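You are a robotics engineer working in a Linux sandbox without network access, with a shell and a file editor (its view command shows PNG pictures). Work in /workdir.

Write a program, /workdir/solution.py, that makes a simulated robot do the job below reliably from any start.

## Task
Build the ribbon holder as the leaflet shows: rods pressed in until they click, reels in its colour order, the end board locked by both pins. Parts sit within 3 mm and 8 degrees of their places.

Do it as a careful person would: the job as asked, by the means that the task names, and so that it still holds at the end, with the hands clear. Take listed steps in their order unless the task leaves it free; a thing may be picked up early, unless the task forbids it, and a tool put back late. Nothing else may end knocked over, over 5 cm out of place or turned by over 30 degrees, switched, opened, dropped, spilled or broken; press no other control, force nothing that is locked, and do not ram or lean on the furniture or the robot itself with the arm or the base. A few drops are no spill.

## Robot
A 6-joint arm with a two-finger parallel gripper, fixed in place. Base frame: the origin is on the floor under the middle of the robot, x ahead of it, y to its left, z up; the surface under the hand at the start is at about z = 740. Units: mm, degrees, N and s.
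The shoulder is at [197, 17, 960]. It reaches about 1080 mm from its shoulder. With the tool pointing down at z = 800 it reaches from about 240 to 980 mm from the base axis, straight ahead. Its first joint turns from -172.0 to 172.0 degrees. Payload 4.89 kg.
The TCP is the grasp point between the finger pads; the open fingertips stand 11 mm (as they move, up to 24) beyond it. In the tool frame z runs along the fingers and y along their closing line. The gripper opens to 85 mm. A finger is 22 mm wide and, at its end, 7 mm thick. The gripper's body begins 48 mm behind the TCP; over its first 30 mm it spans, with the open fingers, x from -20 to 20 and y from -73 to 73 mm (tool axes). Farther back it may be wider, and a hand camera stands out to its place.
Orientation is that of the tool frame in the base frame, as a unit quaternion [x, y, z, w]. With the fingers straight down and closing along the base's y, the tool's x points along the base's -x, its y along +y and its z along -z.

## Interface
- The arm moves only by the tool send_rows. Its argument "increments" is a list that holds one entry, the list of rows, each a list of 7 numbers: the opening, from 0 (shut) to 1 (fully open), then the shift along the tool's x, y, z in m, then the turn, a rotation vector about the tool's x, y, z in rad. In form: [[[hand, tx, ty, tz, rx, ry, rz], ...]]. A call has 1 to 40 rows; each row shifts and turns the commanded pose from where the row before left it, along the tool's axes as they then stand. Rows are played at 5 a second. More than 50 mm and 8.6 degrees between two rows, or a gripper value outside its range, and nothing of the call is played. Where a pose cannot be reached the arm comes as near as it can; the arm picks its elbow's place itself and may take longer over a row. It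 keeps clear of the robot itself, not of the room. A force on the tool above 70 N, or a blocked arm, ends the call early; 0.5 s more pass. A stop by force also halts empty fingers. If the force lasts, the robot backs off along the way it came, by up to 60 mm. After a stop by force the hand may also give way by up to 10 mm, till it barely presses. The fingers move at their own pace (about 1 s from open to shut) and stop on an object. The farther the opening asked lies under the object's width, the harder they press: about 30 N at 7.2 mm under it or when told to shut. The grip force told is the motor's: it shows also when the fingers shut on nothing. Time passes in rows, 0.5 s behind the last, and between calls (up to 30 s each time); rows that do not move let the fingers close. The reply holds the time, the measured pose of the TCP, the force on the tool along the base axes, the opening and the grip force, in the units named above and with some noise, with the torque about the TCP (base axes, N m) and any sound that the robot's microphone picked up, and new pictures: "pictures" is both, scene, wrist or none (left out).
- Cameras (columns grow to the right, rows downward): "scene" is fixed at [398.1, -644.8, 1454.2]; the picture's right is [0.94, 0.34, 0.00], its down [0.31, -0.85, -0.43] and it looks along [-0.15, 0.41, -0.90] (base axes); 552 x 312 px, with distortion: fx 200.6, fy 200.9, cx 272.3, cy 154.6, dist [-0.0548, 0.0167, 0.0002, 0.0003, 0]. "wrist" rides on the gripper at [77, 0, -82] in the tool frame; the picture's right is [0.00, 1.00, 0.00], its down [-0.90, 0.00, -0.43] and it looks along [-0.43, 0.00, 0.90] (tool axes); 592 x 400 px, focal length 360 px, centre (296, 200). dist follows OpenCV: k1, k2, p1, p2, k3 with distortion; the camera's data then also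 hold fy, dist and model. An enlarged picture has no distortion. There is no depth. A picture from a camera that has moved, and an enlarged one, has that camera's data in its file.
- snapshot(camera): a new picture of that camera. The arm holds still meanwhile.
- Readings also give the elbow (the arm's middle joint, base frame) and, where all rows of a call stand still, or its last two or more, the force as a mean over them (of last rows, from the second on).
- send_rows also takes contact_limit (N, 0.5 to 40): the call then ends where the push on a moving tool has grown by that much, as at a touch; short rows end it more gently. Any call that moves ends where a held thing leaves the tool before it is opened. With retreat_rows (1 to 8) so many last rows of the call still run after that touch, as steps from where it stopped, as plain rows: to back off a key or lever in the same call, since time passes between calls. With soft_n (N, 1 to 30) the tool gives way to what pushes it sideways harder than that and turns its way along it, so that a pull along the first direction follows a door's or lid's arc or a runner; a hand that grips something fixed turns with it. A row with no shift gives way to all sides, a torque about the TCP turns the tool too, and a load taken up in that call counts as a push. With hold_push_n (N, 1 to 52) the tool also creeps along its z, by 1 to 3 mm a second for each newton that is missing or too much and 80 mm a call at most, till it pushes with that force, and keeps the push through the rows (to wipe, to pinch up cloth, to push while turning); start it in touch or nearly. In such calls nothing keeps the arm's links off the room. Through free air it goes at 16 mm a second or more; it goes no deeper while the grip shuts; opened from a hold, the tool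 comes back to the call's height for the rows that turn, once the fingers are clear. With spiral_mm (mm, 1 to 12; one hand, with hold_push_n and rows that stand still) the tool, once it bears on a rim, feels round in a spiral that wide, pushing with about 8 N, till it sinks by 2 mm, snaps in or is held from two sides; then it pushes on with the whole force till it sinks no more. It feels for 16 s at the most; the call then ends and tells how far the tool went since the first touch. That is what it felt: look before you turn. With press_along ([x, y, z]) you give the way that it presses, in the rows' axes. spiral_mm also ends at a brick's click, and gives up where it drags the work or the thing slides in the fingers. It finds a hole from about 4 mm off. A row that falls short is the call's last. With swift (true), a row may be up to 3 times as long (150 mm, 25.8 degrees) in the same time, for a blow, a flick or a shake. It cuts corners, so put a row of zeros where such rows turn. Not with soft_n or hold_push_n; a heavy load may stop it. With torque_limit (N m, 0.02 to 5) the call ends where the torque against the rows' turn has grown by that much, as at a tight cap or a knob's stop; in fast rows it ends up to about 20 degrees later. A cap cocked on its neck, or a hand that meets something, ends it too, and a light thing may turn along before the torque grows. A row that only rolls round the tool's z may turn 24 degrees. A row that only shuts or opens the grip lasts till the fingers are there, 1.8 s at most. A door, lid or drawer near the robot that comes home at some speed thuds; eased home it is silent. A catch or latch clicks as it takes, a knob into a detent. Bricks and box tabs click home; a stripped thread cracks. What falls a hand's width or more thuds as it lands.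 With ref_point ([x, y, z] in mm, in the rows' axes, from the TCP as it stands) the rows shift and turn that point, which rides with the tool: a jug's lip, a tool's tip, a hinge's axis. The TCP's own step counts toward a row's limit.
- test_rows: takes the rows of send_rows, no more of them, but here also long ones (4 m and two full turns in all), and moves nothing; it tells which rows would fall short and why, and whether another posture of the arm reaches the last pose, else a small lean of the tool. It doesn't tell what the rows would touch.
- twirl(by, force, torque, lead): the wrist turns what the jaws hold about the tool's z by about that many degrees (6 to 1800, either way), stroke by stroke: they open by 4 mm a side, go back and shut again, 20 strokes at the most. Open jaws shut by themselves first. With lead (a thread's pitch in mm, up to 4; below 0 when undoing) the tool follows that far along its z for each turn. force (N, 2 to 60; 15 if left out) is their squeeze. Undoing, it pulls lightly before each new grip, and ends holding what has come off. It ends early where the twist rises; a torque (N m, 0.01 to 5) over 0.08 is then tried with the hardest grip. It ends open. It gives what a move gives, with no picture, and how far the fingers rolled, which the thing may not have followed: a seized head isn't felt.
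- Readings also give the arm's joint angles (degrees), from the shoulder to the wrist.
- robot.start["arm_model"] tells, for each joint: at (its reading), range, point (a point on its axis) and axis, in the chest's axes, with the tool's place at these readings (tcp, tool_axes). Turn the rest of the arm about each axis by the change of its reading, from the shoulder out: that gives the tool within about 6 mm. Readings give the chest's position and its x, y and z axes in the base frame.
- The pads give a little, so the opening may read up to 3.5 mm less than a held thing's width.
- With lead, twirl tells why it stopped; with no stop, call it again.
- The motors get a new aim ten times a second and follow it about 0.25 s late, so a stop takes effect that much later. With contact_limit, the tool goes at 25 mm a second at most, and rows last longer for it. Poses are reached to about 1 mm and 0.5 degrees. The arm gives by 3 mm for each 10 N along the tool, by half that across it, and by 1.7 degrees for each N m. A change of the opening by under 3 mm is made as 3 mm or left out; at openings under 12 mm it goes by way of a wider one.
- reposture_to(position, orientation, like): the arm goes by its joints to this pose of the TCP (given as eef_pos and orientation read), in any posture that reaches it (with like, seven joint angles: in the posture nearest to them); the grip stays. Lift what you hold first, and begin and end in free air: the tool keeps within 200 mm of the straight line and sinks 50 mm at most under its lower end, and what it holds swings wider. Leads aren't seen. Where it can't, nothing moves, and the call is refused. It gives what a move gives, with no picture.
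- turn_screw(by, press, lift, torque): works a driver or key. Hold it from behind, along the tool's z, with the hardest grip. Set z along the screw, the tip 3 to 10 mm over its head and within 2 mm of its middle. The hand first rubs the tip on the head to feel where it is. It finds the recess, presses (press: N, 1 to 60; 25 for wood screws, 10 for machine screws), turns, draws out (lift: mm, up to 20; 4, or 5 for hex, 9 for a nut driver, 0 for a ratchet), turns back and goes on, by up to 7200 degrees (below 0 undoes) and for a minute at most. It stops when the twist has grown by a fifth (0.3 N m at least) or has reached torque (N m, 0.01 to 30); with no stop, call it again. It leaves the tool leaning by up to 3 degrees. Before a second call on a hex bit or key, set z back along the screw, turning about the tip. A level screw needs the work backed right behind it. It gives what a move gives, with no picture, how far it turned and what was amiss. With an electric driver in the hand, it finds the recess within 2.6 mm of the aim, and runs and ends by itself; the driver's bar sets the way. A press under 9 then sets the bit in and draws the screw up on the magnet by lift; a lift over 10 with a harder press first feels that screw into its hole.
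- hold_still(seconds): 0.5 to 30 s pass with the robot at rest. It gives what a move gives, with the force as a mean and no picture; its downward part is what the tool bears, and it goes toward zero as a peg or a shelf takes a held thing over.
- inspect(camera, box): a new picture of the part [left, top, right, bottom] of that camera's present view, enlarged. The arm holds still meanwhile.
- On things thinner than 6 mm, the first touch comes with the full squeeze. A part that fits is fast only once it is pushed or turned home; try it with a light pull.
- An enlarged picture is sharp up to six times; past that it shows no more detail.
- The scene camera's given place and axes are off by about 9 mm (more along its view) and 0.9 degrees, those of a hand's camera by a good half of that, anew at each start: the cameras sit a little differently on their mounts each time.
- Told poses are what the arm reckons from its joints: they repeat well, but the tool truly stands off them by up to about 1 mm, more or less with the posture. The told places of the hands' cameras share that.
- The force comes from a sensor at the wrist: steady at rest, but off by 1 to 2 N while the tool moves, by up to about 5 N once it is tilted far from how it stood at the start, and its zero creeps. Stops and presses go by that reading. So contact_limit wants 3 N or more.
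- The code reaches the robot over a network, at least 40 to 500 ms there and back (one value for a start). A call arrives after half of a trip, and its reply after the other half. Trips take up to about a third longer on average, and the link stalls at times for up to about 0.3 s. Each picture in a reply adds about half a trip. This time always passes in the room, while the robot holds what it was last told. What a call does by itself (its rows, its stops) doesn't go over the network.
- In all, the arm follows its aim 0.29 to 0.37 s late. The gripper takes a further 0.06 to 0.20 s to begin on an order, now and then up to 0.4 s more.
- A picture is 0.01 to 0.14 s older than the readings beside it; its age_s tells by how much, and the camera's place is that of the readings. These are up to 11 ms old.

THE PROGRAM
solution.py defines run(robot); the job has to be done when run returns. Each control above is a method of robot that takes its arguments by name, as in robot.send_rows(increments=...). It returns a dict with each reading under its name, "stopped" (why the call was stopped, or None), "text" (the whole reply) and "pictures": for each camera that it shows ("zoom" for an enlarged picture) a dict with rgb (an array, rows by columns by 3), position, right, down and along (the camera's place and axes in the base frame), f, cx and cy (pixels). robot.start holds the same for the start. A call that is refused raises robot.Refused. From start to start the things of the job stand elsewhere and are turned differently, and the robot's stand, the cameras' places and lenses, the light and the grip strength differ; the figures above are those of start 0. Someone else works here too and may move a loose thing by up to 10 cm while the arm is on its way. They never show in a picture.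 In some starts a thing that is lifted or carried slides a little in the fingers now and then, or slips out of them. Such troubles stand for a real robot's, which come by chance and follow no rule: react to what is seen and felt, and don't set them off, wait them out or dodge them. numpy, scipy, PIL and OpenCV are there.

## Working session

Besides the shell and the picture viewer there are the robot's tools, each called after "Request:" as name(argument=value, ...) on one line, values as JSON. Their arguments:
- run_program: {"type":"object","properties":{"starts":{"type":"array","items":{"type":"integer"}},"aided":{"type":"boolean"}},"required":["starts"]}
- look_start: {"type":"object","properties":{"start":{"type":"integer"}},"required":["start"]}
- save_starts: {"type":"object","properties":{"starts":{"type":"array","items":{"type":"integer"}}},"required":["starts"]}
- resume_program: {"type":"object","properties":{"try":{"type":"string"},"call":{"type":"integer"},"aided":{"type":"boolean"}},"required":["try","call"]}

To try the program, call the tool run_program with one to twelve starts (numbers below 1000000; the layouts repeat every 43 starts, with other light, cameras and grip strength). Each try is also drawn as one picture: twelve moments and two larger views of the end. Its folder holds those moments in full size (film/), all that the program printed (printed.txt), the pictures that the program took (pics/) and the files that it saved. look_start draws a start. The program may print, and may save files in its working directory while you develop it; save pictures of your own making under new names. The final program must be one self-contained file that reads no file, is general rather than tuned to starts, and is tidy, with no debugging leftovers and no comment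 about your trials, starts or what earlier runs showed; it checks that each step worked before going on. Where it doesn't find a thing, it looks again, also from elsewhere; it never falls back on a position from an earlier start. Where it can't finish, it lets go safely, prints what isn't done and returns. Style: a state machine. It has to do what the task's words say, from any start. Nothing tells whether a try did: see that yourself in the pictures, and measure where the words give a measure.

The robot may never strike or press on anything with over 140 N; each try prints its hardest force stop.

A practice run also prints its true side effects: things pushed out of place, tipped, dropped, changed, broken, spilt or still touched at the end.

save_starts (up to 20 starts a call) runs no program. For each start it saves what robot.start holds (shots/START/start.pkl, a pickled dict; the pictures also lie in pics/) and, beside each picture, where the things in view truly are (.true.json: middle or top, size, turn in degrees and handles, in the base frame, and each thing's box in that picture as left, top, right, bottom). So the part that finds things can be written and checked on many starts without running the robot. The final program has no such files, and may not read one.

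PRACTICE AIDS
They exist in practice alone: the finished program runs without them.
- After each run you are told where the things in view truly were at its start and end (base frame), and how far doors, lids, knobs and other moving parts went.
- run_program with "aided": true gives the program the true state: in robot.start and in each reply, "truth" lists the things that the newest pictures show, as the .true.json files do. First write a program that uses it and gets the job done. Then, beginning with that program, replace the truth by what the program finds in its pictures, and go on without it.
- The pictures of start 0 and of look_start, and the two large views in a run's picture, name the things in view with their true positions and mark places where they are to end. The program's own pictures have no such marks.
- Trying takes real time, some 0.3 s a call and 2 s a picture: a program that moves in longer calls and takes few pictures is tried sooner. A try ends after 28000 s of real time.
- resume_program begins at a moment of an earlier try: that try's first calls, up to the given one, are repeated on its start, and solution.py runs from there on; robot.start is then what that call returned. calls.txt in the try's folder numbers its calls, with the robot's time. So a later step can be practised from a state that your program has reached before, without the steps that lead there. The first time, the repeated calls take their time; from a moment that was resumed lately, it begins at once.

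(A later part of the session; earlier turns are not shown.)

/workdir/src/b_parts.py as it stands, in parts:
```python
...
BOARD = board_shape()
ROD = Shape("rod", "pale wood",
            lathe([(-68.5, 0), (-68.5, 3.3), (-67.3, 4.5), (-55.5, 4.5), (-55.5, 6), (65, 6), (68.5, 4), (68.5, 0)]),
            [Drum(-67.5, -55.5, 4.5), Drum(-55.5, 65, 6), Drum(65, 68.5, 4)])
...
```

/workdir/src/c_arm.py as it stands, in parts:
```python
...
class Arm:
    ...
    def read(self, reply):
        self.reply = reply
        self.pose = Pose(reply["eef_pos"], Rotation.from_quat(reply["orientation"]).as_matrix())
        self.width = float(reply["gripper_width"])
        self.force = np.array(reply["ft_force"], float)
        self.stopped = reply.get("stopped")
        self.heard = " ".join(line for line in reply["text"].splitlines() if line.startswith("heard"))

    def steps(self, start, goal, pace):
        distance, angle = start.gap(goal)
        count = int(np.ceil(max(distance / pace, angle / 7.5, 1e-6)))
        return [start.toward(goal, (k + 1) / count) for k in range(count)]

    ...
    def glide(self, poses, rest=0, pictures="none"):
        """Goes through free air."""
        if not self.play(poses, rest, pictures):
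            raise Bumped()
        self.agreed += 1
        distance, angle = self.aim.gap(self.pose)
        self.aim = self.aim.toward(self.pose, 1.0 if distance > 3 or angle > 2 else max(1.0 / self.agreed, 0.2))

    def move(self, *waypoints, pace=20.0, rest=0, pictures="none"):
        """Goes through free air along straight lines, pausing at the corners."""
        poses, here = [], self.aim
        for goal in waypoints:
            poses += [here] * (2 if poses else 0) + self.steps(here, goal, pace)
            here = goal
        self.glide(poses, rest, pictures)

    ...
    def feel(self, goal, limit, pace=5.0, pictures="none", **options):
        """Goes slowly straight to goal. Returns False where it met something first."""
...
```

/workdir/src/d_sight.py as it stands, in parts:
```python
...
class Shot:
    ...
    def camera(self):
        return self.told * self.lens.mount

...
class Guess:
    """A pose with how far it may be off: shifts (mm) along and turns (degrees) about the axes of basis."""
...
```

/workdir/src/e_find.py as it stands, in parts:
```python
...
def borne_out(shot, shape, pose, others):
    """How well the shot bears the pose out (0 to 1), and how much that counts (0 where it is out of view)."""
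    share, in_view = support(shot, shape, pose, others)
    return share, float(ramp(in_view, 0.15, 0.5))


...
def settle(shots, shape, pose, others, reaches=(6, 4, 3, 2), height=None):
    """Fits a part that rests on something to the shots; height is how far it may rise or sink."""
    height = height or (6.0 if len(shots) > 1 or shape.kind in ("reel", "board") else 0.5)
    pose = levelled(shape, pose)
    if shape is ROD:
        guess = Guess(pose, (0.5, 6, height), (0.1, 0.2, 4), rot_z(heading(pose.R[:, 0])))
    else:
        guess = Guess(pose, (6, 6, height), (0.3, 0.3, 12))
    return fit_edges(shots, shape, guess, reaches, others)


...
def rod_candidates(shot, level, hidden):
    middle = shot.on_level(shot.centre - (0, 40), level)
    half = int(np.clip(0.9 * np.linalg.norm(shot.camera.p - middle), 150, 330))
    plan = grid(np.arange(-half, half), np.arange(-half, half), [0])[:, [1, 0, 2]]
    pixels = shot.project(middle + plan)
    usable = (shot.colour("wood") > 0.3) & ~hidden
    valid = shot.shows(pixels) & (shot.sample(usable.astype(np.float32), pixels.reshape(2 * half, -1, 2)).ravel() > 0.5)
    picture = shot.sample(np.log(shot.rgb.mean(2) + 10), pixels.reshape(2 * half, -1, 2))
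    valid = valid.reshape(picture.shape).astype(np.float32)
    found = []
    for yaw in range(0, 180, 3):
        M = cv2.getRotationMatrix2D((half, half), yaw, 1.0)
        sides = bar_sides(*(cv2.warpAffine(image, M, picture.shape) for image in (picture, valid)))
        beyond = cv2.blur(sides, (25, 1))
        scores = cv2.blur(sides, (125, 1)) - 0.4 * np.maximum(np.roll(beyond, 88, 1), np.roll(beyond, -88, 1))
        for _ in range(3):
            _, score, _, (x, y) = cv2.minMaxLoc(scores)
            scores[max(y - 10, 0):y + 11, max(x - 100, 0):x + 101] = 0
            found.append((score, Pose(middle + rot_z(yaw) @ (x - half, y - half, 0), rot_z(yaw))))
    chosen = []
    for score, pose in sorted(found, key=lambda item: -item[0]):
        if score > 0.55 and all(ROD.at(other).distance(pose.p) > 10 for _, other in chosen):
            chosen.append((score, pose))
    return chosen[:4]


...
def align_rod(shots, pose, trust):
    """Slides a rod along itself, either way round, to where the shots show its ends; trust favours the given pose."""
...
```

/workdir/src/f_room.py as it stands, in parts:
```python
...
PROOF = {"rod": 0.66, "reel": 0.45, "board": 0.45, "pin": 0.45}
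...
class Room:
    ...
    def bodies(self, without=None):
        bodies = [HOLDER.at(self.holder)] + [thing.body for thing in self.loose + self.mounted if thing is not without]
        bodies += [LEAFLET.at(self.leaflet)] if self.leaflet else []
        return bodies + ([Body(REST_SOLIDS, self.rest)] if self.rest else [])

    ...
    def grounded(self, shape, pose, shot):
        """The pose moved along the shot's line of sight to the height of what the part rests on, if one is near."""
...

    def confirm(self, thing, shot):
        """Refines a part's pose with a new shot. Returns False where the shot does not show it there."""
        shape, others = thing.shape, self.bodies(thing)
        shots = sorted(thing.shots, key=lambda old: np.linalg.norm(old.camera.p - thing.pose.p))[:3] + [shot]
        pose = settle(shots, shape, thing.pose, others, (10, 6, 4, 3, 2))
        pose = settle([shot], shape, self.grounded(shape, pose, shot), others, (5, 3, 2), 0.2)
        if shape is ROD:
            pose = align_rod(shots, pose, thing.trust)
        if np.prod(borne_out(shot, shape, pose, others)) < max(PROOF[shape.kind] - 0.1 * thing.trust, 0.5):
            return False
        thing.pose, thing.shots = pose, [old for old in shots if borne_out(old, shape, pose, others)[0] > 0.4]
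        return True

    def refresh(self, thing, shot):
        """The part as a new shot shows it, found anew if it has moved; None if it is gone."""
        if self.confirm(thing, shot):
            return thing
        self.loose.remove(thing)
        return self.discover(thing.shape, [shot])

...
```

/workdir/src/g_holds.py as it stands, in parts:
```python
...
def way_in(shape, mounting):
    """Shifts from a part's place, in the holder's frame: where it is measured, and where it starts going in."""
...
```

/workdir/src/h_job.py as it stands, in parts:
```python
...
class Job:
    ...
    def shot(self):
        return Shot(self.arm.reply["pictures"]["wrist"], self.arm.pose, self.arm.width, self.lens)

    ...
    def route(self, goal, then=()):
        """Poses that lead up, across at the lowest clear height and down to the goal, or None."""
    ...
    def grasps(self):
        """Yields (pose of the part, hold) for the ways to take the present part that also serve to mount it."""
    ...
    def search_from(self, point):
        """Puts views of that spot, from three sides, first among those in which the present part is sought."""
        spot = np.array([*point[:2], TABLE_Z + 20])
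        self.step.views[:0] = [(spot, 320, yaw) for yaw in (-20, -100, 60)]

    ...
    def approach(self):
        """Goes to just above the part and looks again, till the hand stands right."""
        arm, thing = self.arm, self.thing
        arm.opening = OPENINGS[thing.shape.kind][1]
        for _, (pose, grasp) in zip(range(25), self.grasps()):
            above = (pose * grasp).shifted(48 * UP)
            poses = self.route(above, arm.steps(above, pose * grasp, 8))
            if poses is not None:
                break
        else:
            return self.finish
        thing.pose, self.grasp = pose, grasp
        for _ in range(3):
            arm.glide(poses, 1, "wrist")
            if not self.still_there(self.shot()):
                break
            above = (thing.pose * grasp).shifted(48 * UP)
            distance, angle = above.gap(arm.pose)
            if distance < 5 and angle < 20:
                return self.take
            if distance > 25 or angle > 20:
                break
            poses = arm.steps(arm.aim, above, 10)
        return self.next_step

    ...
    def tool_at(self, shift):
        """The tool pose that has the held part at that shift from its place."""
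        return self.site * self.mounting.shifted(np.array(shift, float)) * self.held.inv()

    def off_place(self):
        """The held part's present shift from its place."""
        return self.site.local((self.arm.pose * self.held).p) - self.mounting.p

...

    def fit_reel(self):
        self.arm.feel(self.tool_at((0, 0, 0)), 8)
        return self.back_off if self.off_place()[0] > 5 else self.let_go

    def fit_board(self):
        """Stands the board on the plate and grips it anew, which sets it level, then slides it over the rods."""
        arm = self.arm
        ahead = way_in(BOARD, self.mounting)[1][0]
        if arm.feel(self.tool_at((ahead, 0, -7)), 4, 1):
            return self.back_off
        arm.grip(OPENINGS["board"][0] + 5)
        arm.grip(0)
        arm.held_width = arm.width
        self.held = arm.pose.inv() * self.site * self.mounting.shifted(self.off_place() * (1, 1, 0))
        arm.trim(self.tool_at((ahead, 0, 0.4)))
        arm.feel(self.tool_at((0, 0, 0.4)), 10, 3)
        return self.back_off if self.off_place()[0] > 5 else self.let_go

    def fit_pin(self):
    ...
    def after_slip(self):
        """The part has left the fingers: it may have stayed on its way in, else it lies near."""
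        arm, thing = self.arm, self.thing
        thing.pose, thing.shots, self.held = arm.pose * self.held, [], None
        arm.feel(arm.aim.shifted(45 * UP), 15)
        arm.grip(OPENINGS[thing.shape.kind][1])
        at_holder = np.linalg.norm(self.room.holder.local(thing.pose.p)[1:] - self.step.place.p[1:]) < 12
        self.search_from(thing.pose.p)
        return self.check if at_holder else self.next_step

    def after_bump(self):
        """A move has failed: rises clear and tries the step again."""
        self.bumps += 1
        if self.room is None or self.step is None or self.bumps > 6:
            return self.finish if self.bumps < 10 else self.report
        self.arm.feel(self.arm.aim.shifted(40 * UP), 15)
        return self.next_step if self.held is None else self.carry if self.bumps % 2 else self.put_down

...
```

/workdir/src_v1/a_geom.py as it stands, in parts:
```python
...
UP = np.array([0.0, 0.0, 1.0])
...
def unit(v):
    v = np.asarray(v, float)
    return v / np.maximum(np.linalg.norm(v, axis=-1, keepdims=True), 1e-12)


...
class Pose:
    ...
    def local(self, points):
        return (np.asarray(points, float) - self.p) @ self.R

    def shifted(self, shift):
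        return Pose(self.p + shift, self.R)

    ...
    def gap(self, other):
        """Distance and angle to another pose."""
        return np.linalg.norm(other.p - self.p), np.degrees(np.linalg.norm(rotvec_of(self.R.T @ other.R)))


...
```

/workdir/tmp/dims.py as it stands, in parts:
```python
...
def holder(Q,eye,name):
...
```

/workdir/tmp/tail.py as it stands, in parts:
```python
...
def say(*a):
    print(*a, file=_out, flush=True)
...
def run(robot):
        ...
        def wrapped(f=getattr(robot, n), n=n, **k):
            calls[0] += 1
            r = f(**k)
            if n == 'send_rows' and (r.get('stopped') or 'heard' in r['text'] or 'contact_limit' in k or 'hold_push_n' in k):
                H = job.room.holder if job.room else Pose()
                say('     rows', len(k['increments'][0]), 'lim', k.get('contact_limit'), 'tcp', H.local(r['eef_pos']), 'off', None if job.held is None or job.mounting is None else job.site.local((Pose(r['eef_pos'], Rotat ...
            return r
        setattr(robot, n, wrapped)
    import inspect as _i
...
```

View /workdir/tmp/o.png

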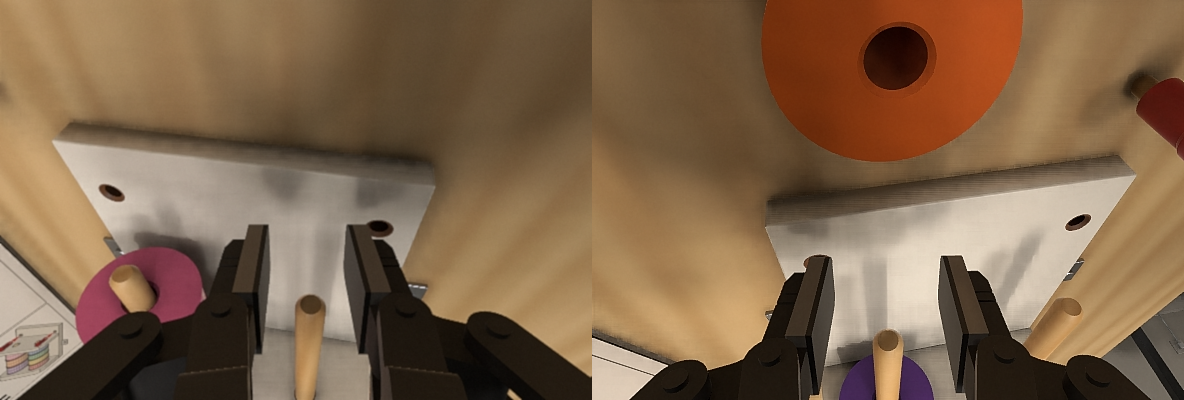

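```bash
cd /workdir && python3 - <<'E'
p='src/e_find.py'; s=open(p).read()
s=s.replace('''        guess = Guess(pose, (6, 6, height), (0.3, 0.3, 12))
''','''        on_end = shape is not BOARD and abs(pose.R[2, 0]) > 0.7
        guess = Guess(pose, (6, 6, height), (0.3, 0.3, 0.01 if on_end else 12))
''')
open(p,'w').write(s)

p='src/f_room.py'; s=open(p).read()
old=s[s.index('    def confirm('):s.index('    def refresh(')]
s=s.replace(old,'''    def confirm(self, thing, shot):
        """Refines a part's pose with a new shot. Returns False where the shot shows that it is not there."""
        shape, others = thing.shape, self.bodies(thing)
        if borne_out(shot, shape, thing.pose, others)[1] == 0:
            return True
        shots = sorted(thing.shots, key=lambda old: np.linalg.norm(old.camera.p - thing.pose.p))[:3] + [shot]
        pose = self.grounded(shape, settle(shots, shape, thing.pose, others, (10, 6, 4, 3, 2)), shot)
        plain = borne_out(shot, shape, pose, others)[1] == 1
        pose = settle([shot] if plain else shots[-2:], shape, pose, others, (5, 3, 2), 0.2)
        if shape is ROD:
            pose = align_rod(shots, pose, thing.trust)
        if borne_out(shot, shape, pose, others)[0] < PROOF[shape.kind] - 0.06 * thing.trust * (shape is ROD):
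            return False
        thing.pose, thing.shots = pose, [old for old in shots if borne_out(old, shape, pose, others)[0] > 0.4]
        return True

''')
open(p,'w').write(s)

p='src/h_job.py'; s=open(p).read()
old=s[s.index('        for _, (pose, grasp) in zip(range(25)'):s.index('        for _ in range(3):\n            arm.glide(poses, 1, "wrist")')]
s=s.replace(old,'''        refused = []
        for pose, grasp in self.grasps():
            tool = pose * grasp
            if len(refused) < 40 and all(tool.gap(other)[1] > 11 for other in refused):
                poses = self.route(tool.shifted(48 * UP), arm.steps(tool.shifted(48 * UP), tool, 8))
                if poses is not None:
                    break
                refused.append(tool)
        else:
            return self.finish
        thing.pose, self.grasp = pose, grasp
''')
s=s.replace('''    def fit_reel(self):
        self.arm.feel(self.tool_at((0, 0, 0)), 8)
        return self.back_off if self.off_place()[0] > 5 else self.let_go
''','''    def slide_on(self, height, limit):
        """Slides the held part along the rods to its place, giving way where they push it aside."""
        arm, free = self.arm, self.arm.force
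        for _ in range(5):
            arrived = arm.feel(self.tool_at((0, 0, height)), limit, 4)
            aside = (arm.force - free) @ self.site.R * (0, 1, 1)
            if arrived or self.off_place()[0] < 2 or np.linalg.norm(aside) < 1.5:
                break
            self.site = self.site.shifted(self.site.R @ unit(aside))
            arm.move(self.tool_at((self.off_place()[0], 0, height)))
        return self.back_off if self.off_place()[0] > 5 else self.let_go

    def fit_reel(self):
        return self.slide_on(0, 8)
''')
s=s.replace('''        arm.feel(self.tool_at((0, 0, 0.4)), 10, 3)
        return self.back_off if self.off_place()[0] > 5 else self.let_go
''','''        return self.slide_on(0.4, 10)
''')
old=s[s.index('        at_holder = '):s.index('    def after_bump(')]
s=s.replace(old,'''        self.search_from(thing.pose.p)
        off = self.room.holder.local(thing.pose.p) - self.step.place.p
        going_in = np.linalg.norm(off) < np.linalg.norm(way_in(thing.shape, self.step.place)[1])
        return self.check if going_in else self.next_step

''')
open(p,'w').write(s)
p='tmp/tail.py'; s=open(p).read()
s=s.replace('''            return r
        setattr(robot, n, wrapped)''','''            if n == 'test_rows' and r.get('would fall short'):
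                say('     refused', str(r.get('would fall short'))[:150], 'of', len(k['increments'][0]))
            return r
        setattr(robot, n, wrapped)''')
open(p,'w').write(s)
E
./build.sh tmp/tail.py && sed -n '/def after_slip/,/def after_bump/p' src/h_job.py
```

```text
    def after_slip(self):
        """The part has left the fingers: it may have stayed on its way in, else it lies near."""
        arm, thing = self.arm, self.thing
        thing.pose, thing.shots, self.held = arm.pose * self.held, [], None
        arm.feel(arm.aim.shifted(45 * UP), 15)
        arm.grip(OPENINGS[thing.shape.kind][1])
        self.search_from(thing.pose.p)
        off = self.room.holder.local(thing.pose.p) - self.step.place.p
        going_in = np.linalg.norm(off) < np.linalg.norm(way_in(thing.shape, self.step.place)[1])
        return self.check if going_in else self.next_step

    def after_bump(self):
```

Request:
run_program(starts=[10,17,18,19,20,21,22,23,24,25,26,27], aided=true)

```text
start 10: the program ran to its end; ended at 171 s after 103 calls; force stops 0; side effects: none; picture: runs/022_start10/film.png
truly, at the start (base frame, mm): locking pin middle [552.0, -642.0, 761.0], turned -5.0 degrees; locking pin middle [287.0, -535.0, 766.0], turned -149.0 degrees; end board middle [185.0, -529.0, 791.0], turned -149.0 degrees; red ribbon reel middle [839.0, -477.0, 776.0], turned 82.0 degrees; yellow ribbon reel middle [738.0, -389.0, 776.0], turned 82.0 degrees; green ribbon reel middle [899.0, -478.0, 776.0], turned 82.0 degrees; blue ribbon reel middle [810.0, -389.0, 776.0], turned 82.0 degrees; purple ribbon reel middle [717.0, -476.0, 776.0], turned 82.0 degrees; orange ribbon reel middle [882.0, -390.0, 776.0], turned 82.0 degrees; pink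 ribbon reel middle [780.0, -477.0, 776.0], turned 82.0 degrees; holder rod middle [242.0, -432.0, 771.0], turned 30.0 degrees; holder rod middle [269.0, -477.0, 771.0], turned 30.0 degrees
truly, at the end (base frame, mm): locking pin middle [552.0, -642.0, 761.0], turned -5.0 degrees; locking pin middle [287.0, -536.0, 766.0], turned -149.0 degrees; end board middle [185.0, -529.0, 791.0], turned -149.0 degrees; red ribbon reel middle [839.0, -477.0, 776.0], turned 82.0 degrees; yellow ribbon reel middle [738.0, -389.0, 776.0], turned 82.0 degrees; green ribbon reel middle [899.0, -478.0, 776.0], turned 82.0 degrees; blue ribbon reel middle [810.0, -389.0, 776.0], turned 82.0 degrees; purple ribbon reel middle [717.0, -476.0, 776.0], turned 82.0 degrees; orange ribbon reel middle [882.0, -390.0, 776.0], turned 82.0 degrees; pink ribbon reel middle [780.0, -477.0, 776.0], turned 82.0 degrees; holder rod middle [593.0, -487.0, 792.0], turned 14.0 degrees; holder rod middle [593.0, -563.0, 792.0], turned -89.0 degrees; reel cradle middle [809.0, -433.0, 748.0], turned 180.0 degrees; ribbon holder leaflet middle [601.0, -849.0, 873.0], turned -178.0 degrees
Not done: purple reel, orange reel, pink reel, red reel, yellow reel, green reel, blue reel, end board, far pin, near pin

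start 17: the program ran to its end; ended at 427 s after 254 calls; force stops 0; side effects: none; picture: runs/022_start17/film.png
truly, at the start (base frame, mm): locking pin middle [583.0, 169.0, 761.0], turned 14.0 degrees; locking pin middle [460.0, 180.0, 766.0], turned -111.0 degrees; end board middle [376.0, 122.0, 791.0], turned -111.0 degrees; red ribbon reel middle [387.0, 736.0, 776.0], turned 161.0 degrees; yellow ribbon reel middle [280.0, 654.0, 776.0], turned 161.0 degrees; green ribbon reel middle [399.0, 795.0, 776.0], turned 161.0 degrees; blue ribbon reel middle [295.0, 724.0, 776.0], turned 161.0 degrees; purple ribbon reel middle [363.0, 617.0, 776.0], turned 161.0 degrees; orange ribbon reel middle [309.0, 795.0, 776.0], turned 161.0 degrees; pink ribbon reel middle [375.0, 678.0, 776.0], turned 161.0 degrees; holder rod middle [360.0, 234.0, 771.0], turned 68.0 degrees; holder rod middle [409.0, 215.0, 771.0], turned 68.0 degrees; reel cradle middle [338.0, 716.0, 748.0], turned -101.0 degrees
truly, at the end (base frame, mm): locking pin middle [363.0, 372.0, 764.0], turned 14.0 degrees; locking pin middle [487.0, 372.0, 764.0], turned -111.0 degrees; end board middle [425.0, 389.0, 790.0], turned -90.0 degrees; red ribbon reel middle [387.0, 485.0, 791.0], turned 0.0 degrees; yellow ribbon reel middle [387.0, 459.0, 791.0], turned 1.0 degrees; green ribbon reel middle [387.0, 433.0, 791.0], turned 0.0 degrees; blue ribbon reel middle [387.0, 408.0, 791.0], turned 176.0 degrees; purple ribbon reel middle [463.0, 482.0, 791.0], turned 175.0 degrees; orange ribbon reel middle [463.0, 448.0, 791.0], turned 179.0 degrees; pink ribbon reel middle [463.0, 414.0, 791.0], turned 179.0 degrees; holder rod middle [387.0, 443.0, 792.0], turned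 176.0 degrees; holder rod middle [463.0, 443.0, 792.0], turned 175.0 degrees; rod rest middle [401.0, 190.0, 755.0], turned -111.0 degrees; ribbon holder leaflet middle [686.0, 499.0, 873.0], turned -95.0 degrees; reel cradle middle [338.0, 716.0, 748.0], turned -101.0 degrees
The ribbon holder is built.

start 18: the program ran to its end; ended at 504 s after 315 calls; force stops 0; side effects: none; picture: runs/022_start18/film.png
truly, at the start (base frame, mm): locking pin middle [403.0, -494.0, 761.0], turned -102.0 degrees; locking pin middle [231.0, -559.0, 766.0], turned -169.0 degrees; end board middle [137.0, -517.0, 791.0], turned -169.0 degrees; red ribbon reel middle [781.0, -575.0, 776.0], turned 78.0 degrees; yellow ribbon reel middle [686.0, -478.0, 776.0], turned 78.0 degrees; green ribbon reel middle [840.0, -580.0, 776.0], turned 78.0 degrees; blue ribbon reel middle [758.0, -484.0, 776.0], turned 78.0 degrees; purple ribbon reel middle [659.0, -564.0, 776.0], turned 78.0 degrees; orange ribbon reel middle [830.0, -490.0, 776.0], turned 78.0 degrees; pink ribbon reel middle [722.0, -570.0, 776.0], turned 78.0 degrees; holder rod middle [224.0, -446.0, 771.0], turned 9.0 degrees; holder rod middle [234.0, -497.0, 771.0], turned 9.0 degrees; rod rest middle [208.0, -504.0, 755.0], turned -169.0 degrees
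truly, at the end (base frame, mm): locking pin middle [472.0, -537.0, 764.0], turned -103.0 degrees; locking pin middle [472.0, -413.0, 764.0], turned 177.0 degrees; end board middle [488.0, -476.0, 790.0], turned -180.0 degrees; red ribbon reel middle [585.0, -437.0, 791.0], turned -89.0 degrees; yellow ribbon reel middle [560.0, -437.0, 791.0], turned -90.0 degrees; green ribbon reel middle [534.0, -437.0, 791.0], turned -86.0 degrees; blue ribbon reel middle [508.0, -437.0, 791.0], turned -89.0 degrees; purple ribbon reel middle [582.0, -513.0, 791.0], turned 90.0 degrees; orange ribbon reel middle [548.0, -513.0, 791.0], turned 89.0 degrees; pink ribbon reel middle [511.0, -513.0, 791.0], turned -85.0 degrees; holder rod middle [543.0, -437.0, 792.0], turned -86.0 degrees; holder rod middle [543.0, -513.0, 792.0], turned -85.0 degrees; rod rest middle [208.0, -505.0, 755.0], turned -169.0 degrees; reel cradle middle [754.0, -528.0, 748.0], turned 175.0 degrees; ribbon holder leaflet middle [418.0, -767.0, 873.0], turned -169.0 degrees
The ribbon holder is built.

start 19: the program ran to its end; ended at 480 s after 259 calls; force stops 0; side effects: none; picture: runs/022_start19/film.png
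truly, at the start (base frame, mm): locking pin middle [256.0, -630.0, 761.0], turned 168.0 degrees; locking pin middle [112.0, -546.0, 766.0], turned -170.0 degrees; end board middle [19.0, -504.0, 791.0], turned -170.0 degrees; red ribbon reel middle [641.0, -557.0, 776.0], turned 67.0 degrees; yellow ribbon reel middle [566.0, -445.0, 776.0], turned 67.0 degrees; green ribbon reel middle [698.0, -574.0, 776.0], turned 67.0 degrees; blue ribbon reel middle [636.0, -465.0, 776.0], turned 67.0 degrees; purple ribbon reel middle [523.0, -524.0, 776.0], turned 67.0 degrees; orange ribbon reel middle [705.0, -484.0, 776.0], turned 67.0 degrees; pink ribbon reel middle [584.0, -541.0, 776.0], turned 67.0 degrees; holder rod middle [107.0, -434.0, 771.0], turned 8.0 degrees; holder rod middle [116.0, -485.0, 771.0], turned 8.0 degrees; rod rest middle [90.0, -491.0, 755.0], turned -170.0 degrees; reel cradle middle [624.0, -507.0, 748.0], turned 164.0 degrees
truly, at the end (base frame, mm): locking pin middle [322.0, -637.0, 764.0], turned 169.0 degrees; locking pin middle [322.0, -513.0, 764.0], turned -170.0 degrees; end board middle [338.0, -576.0, 790.0], turned 0.0 degrees; red ribbon reel middle [433.0, -537.0, 791.0], turned -90.0 degrees; yellow ribbon reel middle [407.0, -537.0, 791.0], turned -89.0 degrees; green ribbon reel middle [382.0, -537.0, 791.0], turned -89.0 degrees; blue ribbon reel middle [357.0, -537.0, 791.0], turned -89.0 degrees; purple ribbon reel middle [432.0, -613.0, 791.0], turned 89.0 degrees; orange ribbon reel middle [396.0, -613.0, 791.0], turned 90.0 degrees; pink ribbon reel middle [362.0, -613.0, 791.0], turned 89.0 degrees; holder rod middle [393.0, -537.0, 792.0], turned -89.0 degrees; holder rod middle [393.0, -613.0, 792.0], turned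 89.0 degrees; rod rest middle [90.0, -491.0, 755.0], turned -170.0 degrees; ribbon holder leaflet middle [252.0, -831.0, 873.0], turned 176.0 degrees; reel cradle middle [624.0, -507.0, 748.0], turned 164.0 degrees
The ribbon holder is built.

start 20: the program ran to its end; ended at 448 s after 256 calls; force stops 0; side effects: none; picture: runs/022_start20/film.png
truly, at the start (base frame, mm): locking pin middle [534.0, 262.0, 761.0], turned 131.0 degrees; locking pin middle [408.0, 308.0, 766.0], turned -105.0 degrees; end board middle [331.0, 242.0, 791.0], turned -105.0 degrees; red ribbon reel middle [373.0, 803.0, 776.0], turned 161.0 degrees; yellow ribbon reel middle [266.0, 720.0, 776.0], turned 161.0 degrees; green ribbon reel middle [385.0, 861.0, 776.0], turned 161.0 degrees; blue ribbon reel middle [280.0, 791.0, 776.0], turned 161.0 degrees; purple ribbon reel middle [348.0, 683.0, 776.0], turned 161.0 degrees; orange ribbon reel middle [295.0, 861.0, 776.0], turned 161.0 degrees; pink ribbon reel middle [361.0, 745.0, 776.0], turned 161.0 degrees; holder rod middle [304.0, 352.0, 771.0], turned 73.0 degrees; holder rod middle [354.0, 338.0, 771.0], turned 73.0 degrees; rod rest middle [349.0, 312.0, 755.0], turned -105.0 degrees; pom-pom packet middle [345.0, -55.0, 749.0], turned -12.0 degrees
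truly, at the end (base frame, mm): locking pin middle [363.0, 472.0, 764.0], turned 132.0 degrees; locking pin middle [487.0, 472.0, 764.0], turned -105.0 degrees; end board middle [425.0, 487.0, 790.0], turned -90.0 degrees; red ribbon reel middle [387.0, 583.0, 791.0], turned 173.0 degrees; yellow ribbon reel middle [387.0, 558.0, 791.0], turned 1.0 degrees; green ribbon reel middle [387.0, 533.0, 791.0], turned 172.0 degrees; blue ribbon reel middle [387.0, 508.0, 791.0], turned 174.0 degrees; purple ribbon reel middle [463.0, 581.0, 791.0], turned 179.0 degrees; orange ribbon reel middle [463.0, 548.0, 791.0], turned 174.0 degrees; pink ribbon reel middle [463.0, 514.0, 791.0], turned 180.0 degrees; holder rod middle [387.0, 543.0, 792.0], turned 173.0 degrees; holder rod middle [463.0, 543.0, 792.0], turned 172.0 degrees; rod rest middle [349.0, 312.0, 755.0], turned -105.0 degrees; reel cradle middle [323.0, 782.0, 748.0], turned -102.0 degrees; ribbon holder leaflet middle [729.0, 600.0, 873.0], turned -84.0 degrees
The ribbon holder is built.

start 21: the program ran to its end; ended at 470 s after 262 calls; force stops 0; side effects: none; picture: runs/022_start21/film.png
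truly, at the start (base frame, mm): locking pin middle [286.0, -665.0, 761.0], turned -108.0 degrees; locking pin middle [122.0, -661.0, 766.0], turned -172.0 degrees; red ribbon reel middle [761.0, -582.0, 776.0], turned 95.0 degrees; yellow ribbon reel middle [643.0, -517.0, 776.0], turned 95.0 degrees; green ribbon reel middle [820.0, -569.0, 776.0], turned 95.0 degrees; blue ribbon reel middle [714.0, -502.0, 776.0], turned 95.0 degrees; purple ribbon reel middle [642.0, -607.0, 776.0], turned 95.0 degrees; orange ribbon reel middle [784.0, -487.0, 776.0], turned 95.0 degrees; pink ribbon reel middle [704.0, -594.0, 776.0], turned 95.0 degrees; holder rod middle [120.0, -548.0, 771.0], turned 7.0 degrees; holder rod middle [127.0, -600.0, 771.0], turned 7.0 degrees; rod rest middle [101.0, -606.0, 755.0], turned -172.0 degrees; ribbon holder leaflet middle [448.0, -810.0, 873.0], turned -175.0 degrees
truly, at the end (base frame, mm): locking pin middle [372.0, -637.0, 764.0], turned -108.0 degrees; locking pin middle [372.0, -513.0, 764.0], turned -172.0 degrees; end board middle [389.0, -575.0, 790.0], turned -180.0 degrees; red ribbon reel middle [486.0, -537.0, 791.0], turned 79.0 degrees; yellow ribbon reel middle [459.0, -537.0, 791.0], turned 74.0 degrees; green ribbon reel middle [434.0, -537.0, 791.0], turned -89.0 degrees; blue ribbon reel middle [408.0, -537.0, 791.0], turned -89.0 degrees; purple ribbon reel middle [481.0, -613.0, 791.0], turned 89.0 degrees; orange ribbon reel middle [446.0, -613.0, 791.0], turned 90.0 degrees; pink ribbon reel middle [412.0, -613.0, 791.0], turned -80.0 degrees; holder rod middle [443.0, -537.0, 792.0], turned 82.0 degrees; holder rod middle [443.0, -613.0, 792.0], turned -77.0 degrees; ribbon holder leaflet middle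 [448.0, -810.0, 873.0], turned -175.0 degrees; rod rest middle [101.0, -606.0, 755.0], turned -172.0 degrees; reel cradle middle [723.0, -545.0, 748.0], turned -168.0 degrees
The ribbon holder is built.

start 22: the program ran to its end; ended at 445 s after 258 calls; force stops 0; side effects: none; picture: runs/022_start22/film.png
truly, at the start (base frame, mm): locking pin middle [551.0, 373.0, 761.0], turned 92.0 degrees; locking pin middle [375.0, 272.0, 766.0], turned -92.0 degrees; end board middle [314.0, 190.0, 791.0], turned -92.0 degrees; red ribbon reel middle [375.0, 775.0, 776.0], turned 160.0 degrees; yellow ribbon reel middle [267.0, 695.0, 776.0], turned 160.0 degrees; green ribbon reel middle [389.0, 833.0, 776.0], turned 160.0 degrees; blue ribbon reel middle [283.0, 765.0, 776.0], turned 160.0 degrees; purple ribbon reel middle [349.0, 656.0, 776.0], turned 160.0 degrees; orange ribbon reel middle [299.0, 835.0, 776.0], turned 160.0 degrees; pink ribbon reel middle [363.0, 717.0, 776.0], turned 160.0 degrees; holder rod middle [263.0, 290.0, 771.0], turned 86.0 degrees; holder rod middle [315.0, 288.0, 771.0], turned 86.0 degrees; rod rest middle [316.0, 262.0, 755.0], turned -92.0 degrees; pom-pom packet middle [345.0, -105.0, 749.0], turned -12.0 degrees
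truly, at the end (base frame, mm): locking pin middle [363.0, 422.0, 764.0], turned 91.0 degrees; locking pin middle [487.0, 422.0, 764.0], turned -92.0 degrees; end board middle [425.0, 438.0, 790.0], turned -90.0 degrees; red ribbon reel middle [387.0, 535.0, 791.0], turned 1.0 degrees; yellow ribbon reel middle [387.0, 509.0, 791.0], turned 0.0 degrees; green ribbon reel middle [387.0, 484.0, 791.0], turned 0.0 degrees; blue ribbon reel middle [387.0, 459.0, 791.0], turned 0.0 degrees; purple ribbon reel middle [463.0, 532.0, 791.0], turned 180.0 degrees; orange ribbon reel middle [463.0, 498.0, 791.0], turned 173.0 degrees; pink ribbon reel middle [463.0, 463.0, 791.0], turned 179.0 degrees; holder rod middle [387.0, 494.0, 792.0], turned 179.0 degrees; holder rod middle [463.0, 494.0, 792.0], turned 172.0 degrees; rod rest middle [316.0, 262.0, 755.0], turned -92.0 degrees; reel cradle middle [326.0, 755.0, 748.0], turned -103.0 degrees; ribbon holder leaflet middle [741.0, 526.0, 873.0], turned -87.0 degrees
The ribbon holder is built.

start 23: the program ran to its end; ended at 451 s after 253 calls; force stops 0; side effects: none; picture: runs/022_start23/film.png
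truly, at the start (base frame, mm): locking pin middle [181.0, -557.0, 766.0], turned 157.0 degrees; locking pin middle [135.0, -537.0, 766.0], turned 157.0 degrees; end board middle [81.0, -450.0, 791.0], turned 157.0 degrees; red ribbon reel middle [701.0, -562.0, 776.0], turned 80.0 degrees; yellow ribbon reel middle [603.0, -469.0, 776.0], turned 80.0 degrees; green ribbon reel middle [761.0, -565.0, 776.0], turned 80.0 degrees; blue ribbon reel middle [675.0, -473.0, 776.0], turned 80.0 degrees; purple ribbon reel middle [579.0, -556.0, 776.0], turned 80.0 degrees; orange ribbon reel middle [747.0, -476.0, 776.0], turned 80.0 degrees; pink ribbon reel middle [642.0, -559.0, 776.0], turned 80.0 degrees; holder rod middle [193.0, -440.0, 771.0], turned -24.0 degrees; holder rod middle [172.0, -488.0, 771.0], turned -24.0 degrees; reel cradle middle [673.0, -517.0, 748.0], turned 177.0 degrees
truly, at the end (base frame, mm): locking pin middle [372.0, -587.0, 764.0], turned 157.0 degrees; locking pin middle [372.0, -463.0, 764.0], turned 157.0 degrees; end board middle [387.0, -525.0, 790.0], turned -180.0 degrees; red ribbon reel middle [484.0, -487.0, 791.0], turned -90.0 degrees; yellow ribbon reel middle [457.0, -487.0, 791.0], turned -88.0 degrees; green ribbon reel middle [432.0, -487.0, 791.0], turned -90.0 degrees; blue ribbon reel middle [406.0, -487.0, 791.0], turned -89.0 degrees; purple ribbon reel middle [482.0, -563.0, 791.0], turned 90.0 degrees; orange ribbon reel middle [448.0, -563.0, 791.0], turned 71.0 degrees; pink ribbon reel middle [412.0, -563.0, 791.0], turned 84.0 degrees; holder rod middle [443.0, -487.0, 792.0], turned 88.0 degrees; holder rod middle [443.0, -563.0, 792.0], turned 62.0 degrees; rod rest middle [147.0, -479.0, 755.0], turned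 157.0 degrees; ribbon holder leaflet middle [490.0, -796.0, 873.0], turned -175.0 degrees; reel cradle middle [673.0, -517.0, 748.0], turned 177.0 degrees
The ribbon holder is built.

start 24: the program ran to its end; ended at 495 s after 256 calls; force stops 0; side effects: none; picture: runs/022_start24/film.png
truly, at the start (base frame, mm): locking pin middle [500.0, 313.0, 761.0], turned -105.0 degrees; locking pin middle [623.0, 225.0, 761.0], turned -5.0 degrees; end board middle [331.0, 68.0, 791.0], turned -104.0 degrees; red ribbon reel middle [495.0, 782.0, 776.0], turned 177.0 degrees; yellow ribbon reel middle [414.0, 674.0, 776.0], turned 177.0 degrees; green ribbon reel middle [490.0, 842.0, 776.0], turned 177.0 degrees; blue ribbon reel middle [409.0, 746.0, 776.0], turned 177.0 degrees; purple ribbon reel middle [503.0, 661.0, 776.0], turned 177.0 degrees; orange ribbon reel middle [404.0, 818.0, 776.0], turned 177.0 degrees; pink ribbon reel middle [499.0, 723.0, 776.0], turned 177.0 degrees; holder rod middle [302.0, 176.0, 771.0], turned 74.0 degrees; holder rod middle [352.0, 164.0, 771.0], turned 74.0 degrees; rod rest middle [348.0, 138.0, 755.0], turned -104.0 degrees; pom-pom packet middle [345.0, -105.0, 749.0], turned -12.0 degrees
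truly, at the end (base frame, mm): locking pin middle [487.0, 422.0, 764.0], turned -105.0 degrees; locking pin middle [363.0, 422.0, 764.0], turned -4.0 degrees; end board middle [424.0, 439.0, 790.0], turned 90.0 degrees; red ribbon reel middle [387.0, 537.0, 791.0], turned 0.0 degrees; yellow ribbon reel middle [387.0, 511.0, 791.0], turned 1.0 degrees; green ribbon reel middle [387.0, 483.0, 791.0], turned 0.0 degrees; blue ribbon reel middle [386.0, 457.0, 791.0], turned 161.0 degrees; purple ribbon reel middle [463.0, 532.0, 791.0], turned 179.0 degrees; orange ribbon reel middle [463.0, 498.0, 791.0], turned 4.0 degrees; pink ribbon reel middle [463.0, 462.0, 791.0], turned 179.0 degrees; holder rod middle [387.0, 494.0, 792.0], turned 155.0 degrees; holder rod middle [463.0, 494.0, 792.0], turned 1.0 degrees; rod rest middle [348.0, 138.0, 755.0], turned -104.0 degrees; ribbon holder leaflet middle [672.0, 538.0, 873.0], turned -93.0 degrees; reel cradle middle [453.0, 749.0, 748.0], turned -86.0 degrees
The ribbon holder is built.

start 25: the program ran to its end; ended at 540 s after 310 calls; force stops 0; side effects: none; picture: runs/022_start25/film.png
truly, at the start (base frame, mm): locking pin middle [328.0, -600.0, 761.0], turned -33.0 degrees; locking pin middle [209.0, -561.0, 761.0], turned 96.0 degrees; end board middle [111.0, -354.0, 791.0], turned 161.0 degrees; red ribbon reel middle [728.0, -417.0, 776.0], turned 69.0 degrees; yellow ribbon reel middle [649.0, -308.0, 776.0], turned 69.0 degrees; green ribbon reel middle [787.0, -431.0, 776.0], turned 69.0 degrees; blue ribbon reel middle [719.0, -325.0, 776.0], turned 69.0 degrees; purple ribbon reel middle [609.0, -389.0, 776.0], turned 69.0 degrees; orange ribbon reel middle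 [789.0, -341.0, 776.0], turned 69.0 degrees; pink ribbon reel middle [671.0, -404.0, 776.0], turned 69.0 degrees; holder rod middle [222.0, -334.0, 771.0], turned -21.0 degrees; holder rod middle [205.0, -384.0, 771.0], turned -21.0 degrees; reel cradle middle [709.0, -367.0, 748.0], turned 167.0 degrees
truly, at the end (base frame, mm): locking pin middle [328.0, -600.0, 761.0], turned -33.0 degrees; locking pin middle [209.0, -561.0, 761.0], turned 96.0 degrees; end board middle [83.0, -365.0, 769.0], turned -19.0 degrees; red ribbon reel middle [484.0, -437.0, 791.0], turned 73.0 degrees; yellow ribbon reel middle [459.0, -437.0, 791.0], turned -90.0 degrees; green ribbon reel middle [433.0, -437.0, 791.0], turned 77.0 degrees; blue ribbon reel middle [404.0, -437.0, 791.0], turned -90.0 degrees; purple ribbon reel middle [482.0, -513.0, 791.0], turned 89.0 degrees; orange ribbon reel middle [448.0, -513.0, 791.0], turned 89.0 degrees; pink ribbon reel middle [411.0, -513.0, 791.0], turned 89.0 degrees; holder rod middle [443.0, -513.0, 792.0], turned -85.0 degrees; reel cradle middle [709.0, -367.0, 748.0], turned 167.0 degrees
Not done: end board, far pin, near pin

start 26: the program ran to its end; ended at 541 s after 259 calls; force stops 0; side effects: none; picture: runs/022_start26/film.png
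truly, at the start (base frame, mm): locking pin middle [629.0, 260.0, 761.0], turned 26.0 degrees; locking pin middle [467.0, 185.0, 766.0], turned -80.0 degrees; end board middle [424.0, 92.0, 791.0], turned -80.0 degrees; red ribbon reel middle [425.0, 808.0, 776.0], turned -165.0 degrees; yellow ribbon reel middle [384.0, 680.0, 776.0], turned -165.0 degrees; green ribbon reel middle [402.0, 863.0, 776.0], turned -165.0 degrees; blue ribbon reel middle [356.0, 746.0, 776.0], turned -165.0 degrees; purple ribbon reel middle [473.0, 696.0, 776.0], turned -165.0 degrees; orange ribbon reel middle [328.0, 812.0, 776.0], turned -165.0 degrees; pink ribbon reel middle [448.0, 754.0, 776.0], turned -165.0 degrees; holder rod middle [354.0, 180.0, 771.0], turned 98.0 degrees; holder rod middle [406.0, 189.0, 771.0], turned 98.0 degrees
truly, at the end (base frame, mm): locking pin middle [487.0, 422.0, 764.0], turned -1.0 degrees; locking pin middle [363.0, 422.0, 764.0], turned -80.0 degrees; end board middle [425.0, 438.0, 790.0], turned -90.0 degrees; red ribbon reel middle [387.0, 536.0, 791.0], turned 0.0 degrees; yellow ribbon reel middle [387.0, 511.0, 791.0], turned 12.0 degrees; green ribbon reel middle [387.0, 484.0, 791.0], turned 16.0 degrees; blue ribbon reel middle [387.0, 458.0, 791.0], turned 12.0 degrees; purple ribbon reel middle [463.0, 531.0, 791.0], turned 179.0 degrees; orange ribbon reel middle [463.0, 496.0, 791.0], turned 180.0 degrees; pink ribbon reel middle [463.0, 462.0, 791.0], turned 162.0 degrees; holder rod middle [387.0, 493.0, 792.0], turned 16.0 degrees; holder rod middle [463.0, 493.0, 792.0], turned 144.0 degrees; rod rest middle [412.0, 163.0, 755.0], turned -80.0 degrees; ribbon holder leaflet middle [662.0, 511.0, 873.0], turned -93.0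 degrees; reel cradle middle [397.0, 763.0, 748.0], turned -67.0 degrees
The ribbon holder is built.

start 27: the program ran to its end; ended at 468 s after 264 calls; force stops 0; side effects: none; picture: runs/022_start27/film.png
truly, at the start (base frame, mm): locking pin middle [316.0, -651.0, 761.0], turned 79.0 degrees; locking pin middle [165.0, -585.0, 761.0], turned -61.0 degrees; end board middle [92.0, -431.0, 791.0], turned 173.0 degrees; red ribbon reel middle [738.0, -465.0, 776.0], turned 104.0 degrees; yellow ribbon reel middle [611.0, -420.0, 776.0], turned 104.0 degrees; green ribbon reel middle [794.0, -443.0, 776.0], turned 104.0 degrees; blue ribbon reel middle [678.0, -394.0, 776.0], turned 104.0 degrees; purple ribbon reel middle [625.0, -510.0, 776.0], turned 104.0 degrees; orange ribbon reel middle [745.0, -368.0, 776.0], turned 104.0 degrees; pink ribbon reel middle [683.0, -487.0, 776.0], turned 104.0 degrees; holder rod middle [196.0, -389.0, 771.0], turned -9.0 degrees; holder rod middle [190.0, -440.0, 771.0], turned -9.0 degrees; rod rest middle [163.0, -439.0, 755.0], turned 173.0 degrees; pom-pom packet middle [-155.0, -445.0, 749.0], turned -102.0 degrees
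truly, at the end (base frame, mm): locking pin middle [372.0, -463.0, 764.0], turned 79.0 degrees; locking pin middle [372.0, -587.0, 764.0], turned -61.0 degrees; end board middle [388.0, -526.0, 790.0], turned 0.0 degrees; red ribbon reel middle [485.0, -487.0, 791.0], turned -89.0 degrees; yellow ribbon reel middle [459.0, -487.0, 791.0], turned -90.0 degrees; green ribbon reel middle [431.0, -487.0, 791.0], turned 85.0 degrees; blue ribbon reel middle [406.0, -487.0, 791.0], turned -88.0 degrees; purple ribbon reel middle [482.0, -563.0, 791.0], turned 82.0 degrees; orange ribbon reel middle [448.0, -563.0, 791.0], turned 90.0 degrees; pink ribbon reel middle [412.0, -563.0, 791.0], turned 82.0 degrees; holder rod middle [443.0, -487.0, 792.0], turned 86.0 degrees; holder rod middle [443.0, -563.0, 792.0], turned 80.0 degrees; rod rest middle [163.0, -439.0, 755.0], turned 173.0 degrees; ribbon holder leaflet middle [393.0, -826.0, 873.0], turned 169.0 degrees; reel cradle middle [694.0, -435.0, 748.0], turned -159.0 degrees
The ribbon holder is built.
```

```bash
cd /workdir; python3 odd.py 022 | head -100; wc -l src/*.py; ls runs | tail -30
```

```text
== 022_start10 cpu 9.915030 [171s c103] report purple reel
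   [123s c68] approach purple reel | confirm False reel [-68.2 -47.   35.6] moved [0. 0.] axis [57.3 -0.1  0. ] true-est [-1.6  0.   0.1] tilt 90
   [126s c70] search purple reel
   [126s c70] search purple reel | discover reel purple (array([-69.7, -47.1,  32.6]), 1, array([-57.3,   0.5,  -0.3]))
   [131s c74] approach purple reel | confirm False reel [-68.2 -47.2  35.6] moved [0. 0.] axis [57.3 -0.   0. ] true-est [-1.6  0.2  0.1] tilt 90
   [134s c76] search purple reel
   [134s c76] search purple reel | discover reel purple (array([-69.7, -47. ,  33.3]), 1, array([-57.3,   0.7,  -0.3]))
   [139s c80] approach purple reel | confirm False reel [-68.5 -46.9  35.6] moved [0. 0.] axis [57.3 -0.2  0. ] true-est [-1.3 -0.   0.1] tilt 90
   [142s c82] search purple reel
   [142s c82] search purple reel | discover reel purple (array([-69.9, -46.6,  32.6]), 1, array([-57.3,   0.7,  -0.3]))
   [148s c86] approach purple reel | confirm False reel [-68.  -47.   35.6] moved [0. 0.] axis [57.3 -0.  -0. ] true-est [-1.8  0.   0.1] tilt 90
   [151s c88] search purple reel
   [151s c88] search purple reel | discover reel purple (array([-69.6, -47. ,  33.2]), 1, array([-57.3,   0.8,  -0.3]))
   [156s c92] approach purple reel | confirm False reel [-68.5 -47.1  35.6] moved [0. 0.] axis [57.3 -0.1  0. ] true-est [-1.3  0.1  0.1] tilt 90
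   [159s c94] search purple reel
   [159s c94] search purple reel | discover reel purple (array([-69.8, -46.7,  32.8]), 1, array([-57.3,   0.7,  -0.3]))
   [164s c98] approach purple reel | confirm False reel [-68.5 -47.1  35.6] moved [0. 0.] axis [57.3 -0.2  0.1] true-est [-1.3  0.1  0.1] tilt 90
   [167s c100] search purple reel
   [167s c100] search purple reel | discover reel purple (array([-69.7, -46.9,  33.9]), 1, array([-57.3,   0.8,  -0.3]))
== 022_start17 cpu 20.42827 [427s c254] report 
== 022_start18 cpu 24.57851 [504s c315] report 
   [100s c70] carry purple reel | EXC Slipped stopped in row 5: the held thing left the tool; the commanded pose is now the measured one
   [101s c72] after_slip purple reel
   [106s c74] check purple reel | proud None true-est [-104.4  -34.4  -17.1] tilt 90
   [106s c74] check purple reel | proud None true-est [-104.4  -34.4  -17.1] tilt 90
   [110s c78] search purple reel
   [132s c90] search purple reel
   [132s c90] search purple reel | discover reel purple (array([334.1, 127.4,  22.2]), 1, array([  5.7, -57. ,   0.2]))
   [473s c299] back_off near pin
   [481s c304] back_off near pin
== 022_start19 cpu 20.15972 [479s c259] report 
== 022_start20 cpu 20.31188 [448s c256] report 
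== 022_start21 cpu 22.24404 [470s c262] report 
   [352s c203] carry end board | measure 0.75 shift [ 0.1 -0.2 10.8] turn [ 0.1 -0.3 -0. ] holder [-0.4  0.4  0.1] w 12.2 true-est [ 0.  -0.9  0.9] tilt 1
== 022_start22 cpu 21.58542 [445s c258] report 
== 022_start23 cpu 20.29519 [450s c253] report 
== 022_start24 cpu 20.36188 [495s c256] report 
== 022_start25 cpu 20.13097 [540s c310] report end board
   [168s c89] carry orange reel | EXC Slipped stopped in row 7: the held thing left the tool; the commanded pose is now the measured one
   [171s c91] after_slip orange reel
   [177s c93] search orange reel
   [177s c93] search orange reel | discover reel orange (array([-292.2, -134. ,   34.8]), 1, array([ 55.9, -12.4,   0.2]))
   [423s c217] carry end board | EXC Slipped stopped in row 7: the held thing left the tool; the commanded pose is now the measured one
   [426s c219] after_slip end board
   [431s c221] search end board
   [447s c233] search end board
   [490s c267] search end board
== 022_start26 cpu 21.48998 [540s c259] report 
   [173s c90] carry orange reel | measure 0.7 shift [0.3 0.4 0.5] turn [ 0.  -6.5  0.2] holder [-0.6 -0.2  0.5] w 53.6 true-est [1.5 0.4 0.2] tilt 97
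== 022_start27 cpu 21.25392 [468s c264] report 
   [66s c44] search near rod
   [66s c44] search near rod | discover rod pale wood (array([ 307.6, -135.5,   32.1]), 1, array([56.9, -6.9,  0.1]))
   [232s c138] back_off red reel
  152 src/a_geom.py
  186 src/b_parts.py
  174 src/c_arm.py
  263 src/d_sight.py
  284 src/e_find.py
  144 src/f_room.py
  104 src/g_holds.py
  470 src/h_job.py
 1777 total
018_start7
019_start1
019_start2
019_start3
019_start5
019_start6
019_start8
020_start6
021_start0
021_start10
021_start11
021_start12
021_start13
021_start14
021_start15
021_start16
021_start6
021_start9
022_start10
022_start17
022_start18
022_start19
022_start20
022_start21
022_start22
022_start23
022_start24
022_start25
022_start26
022_start27
```

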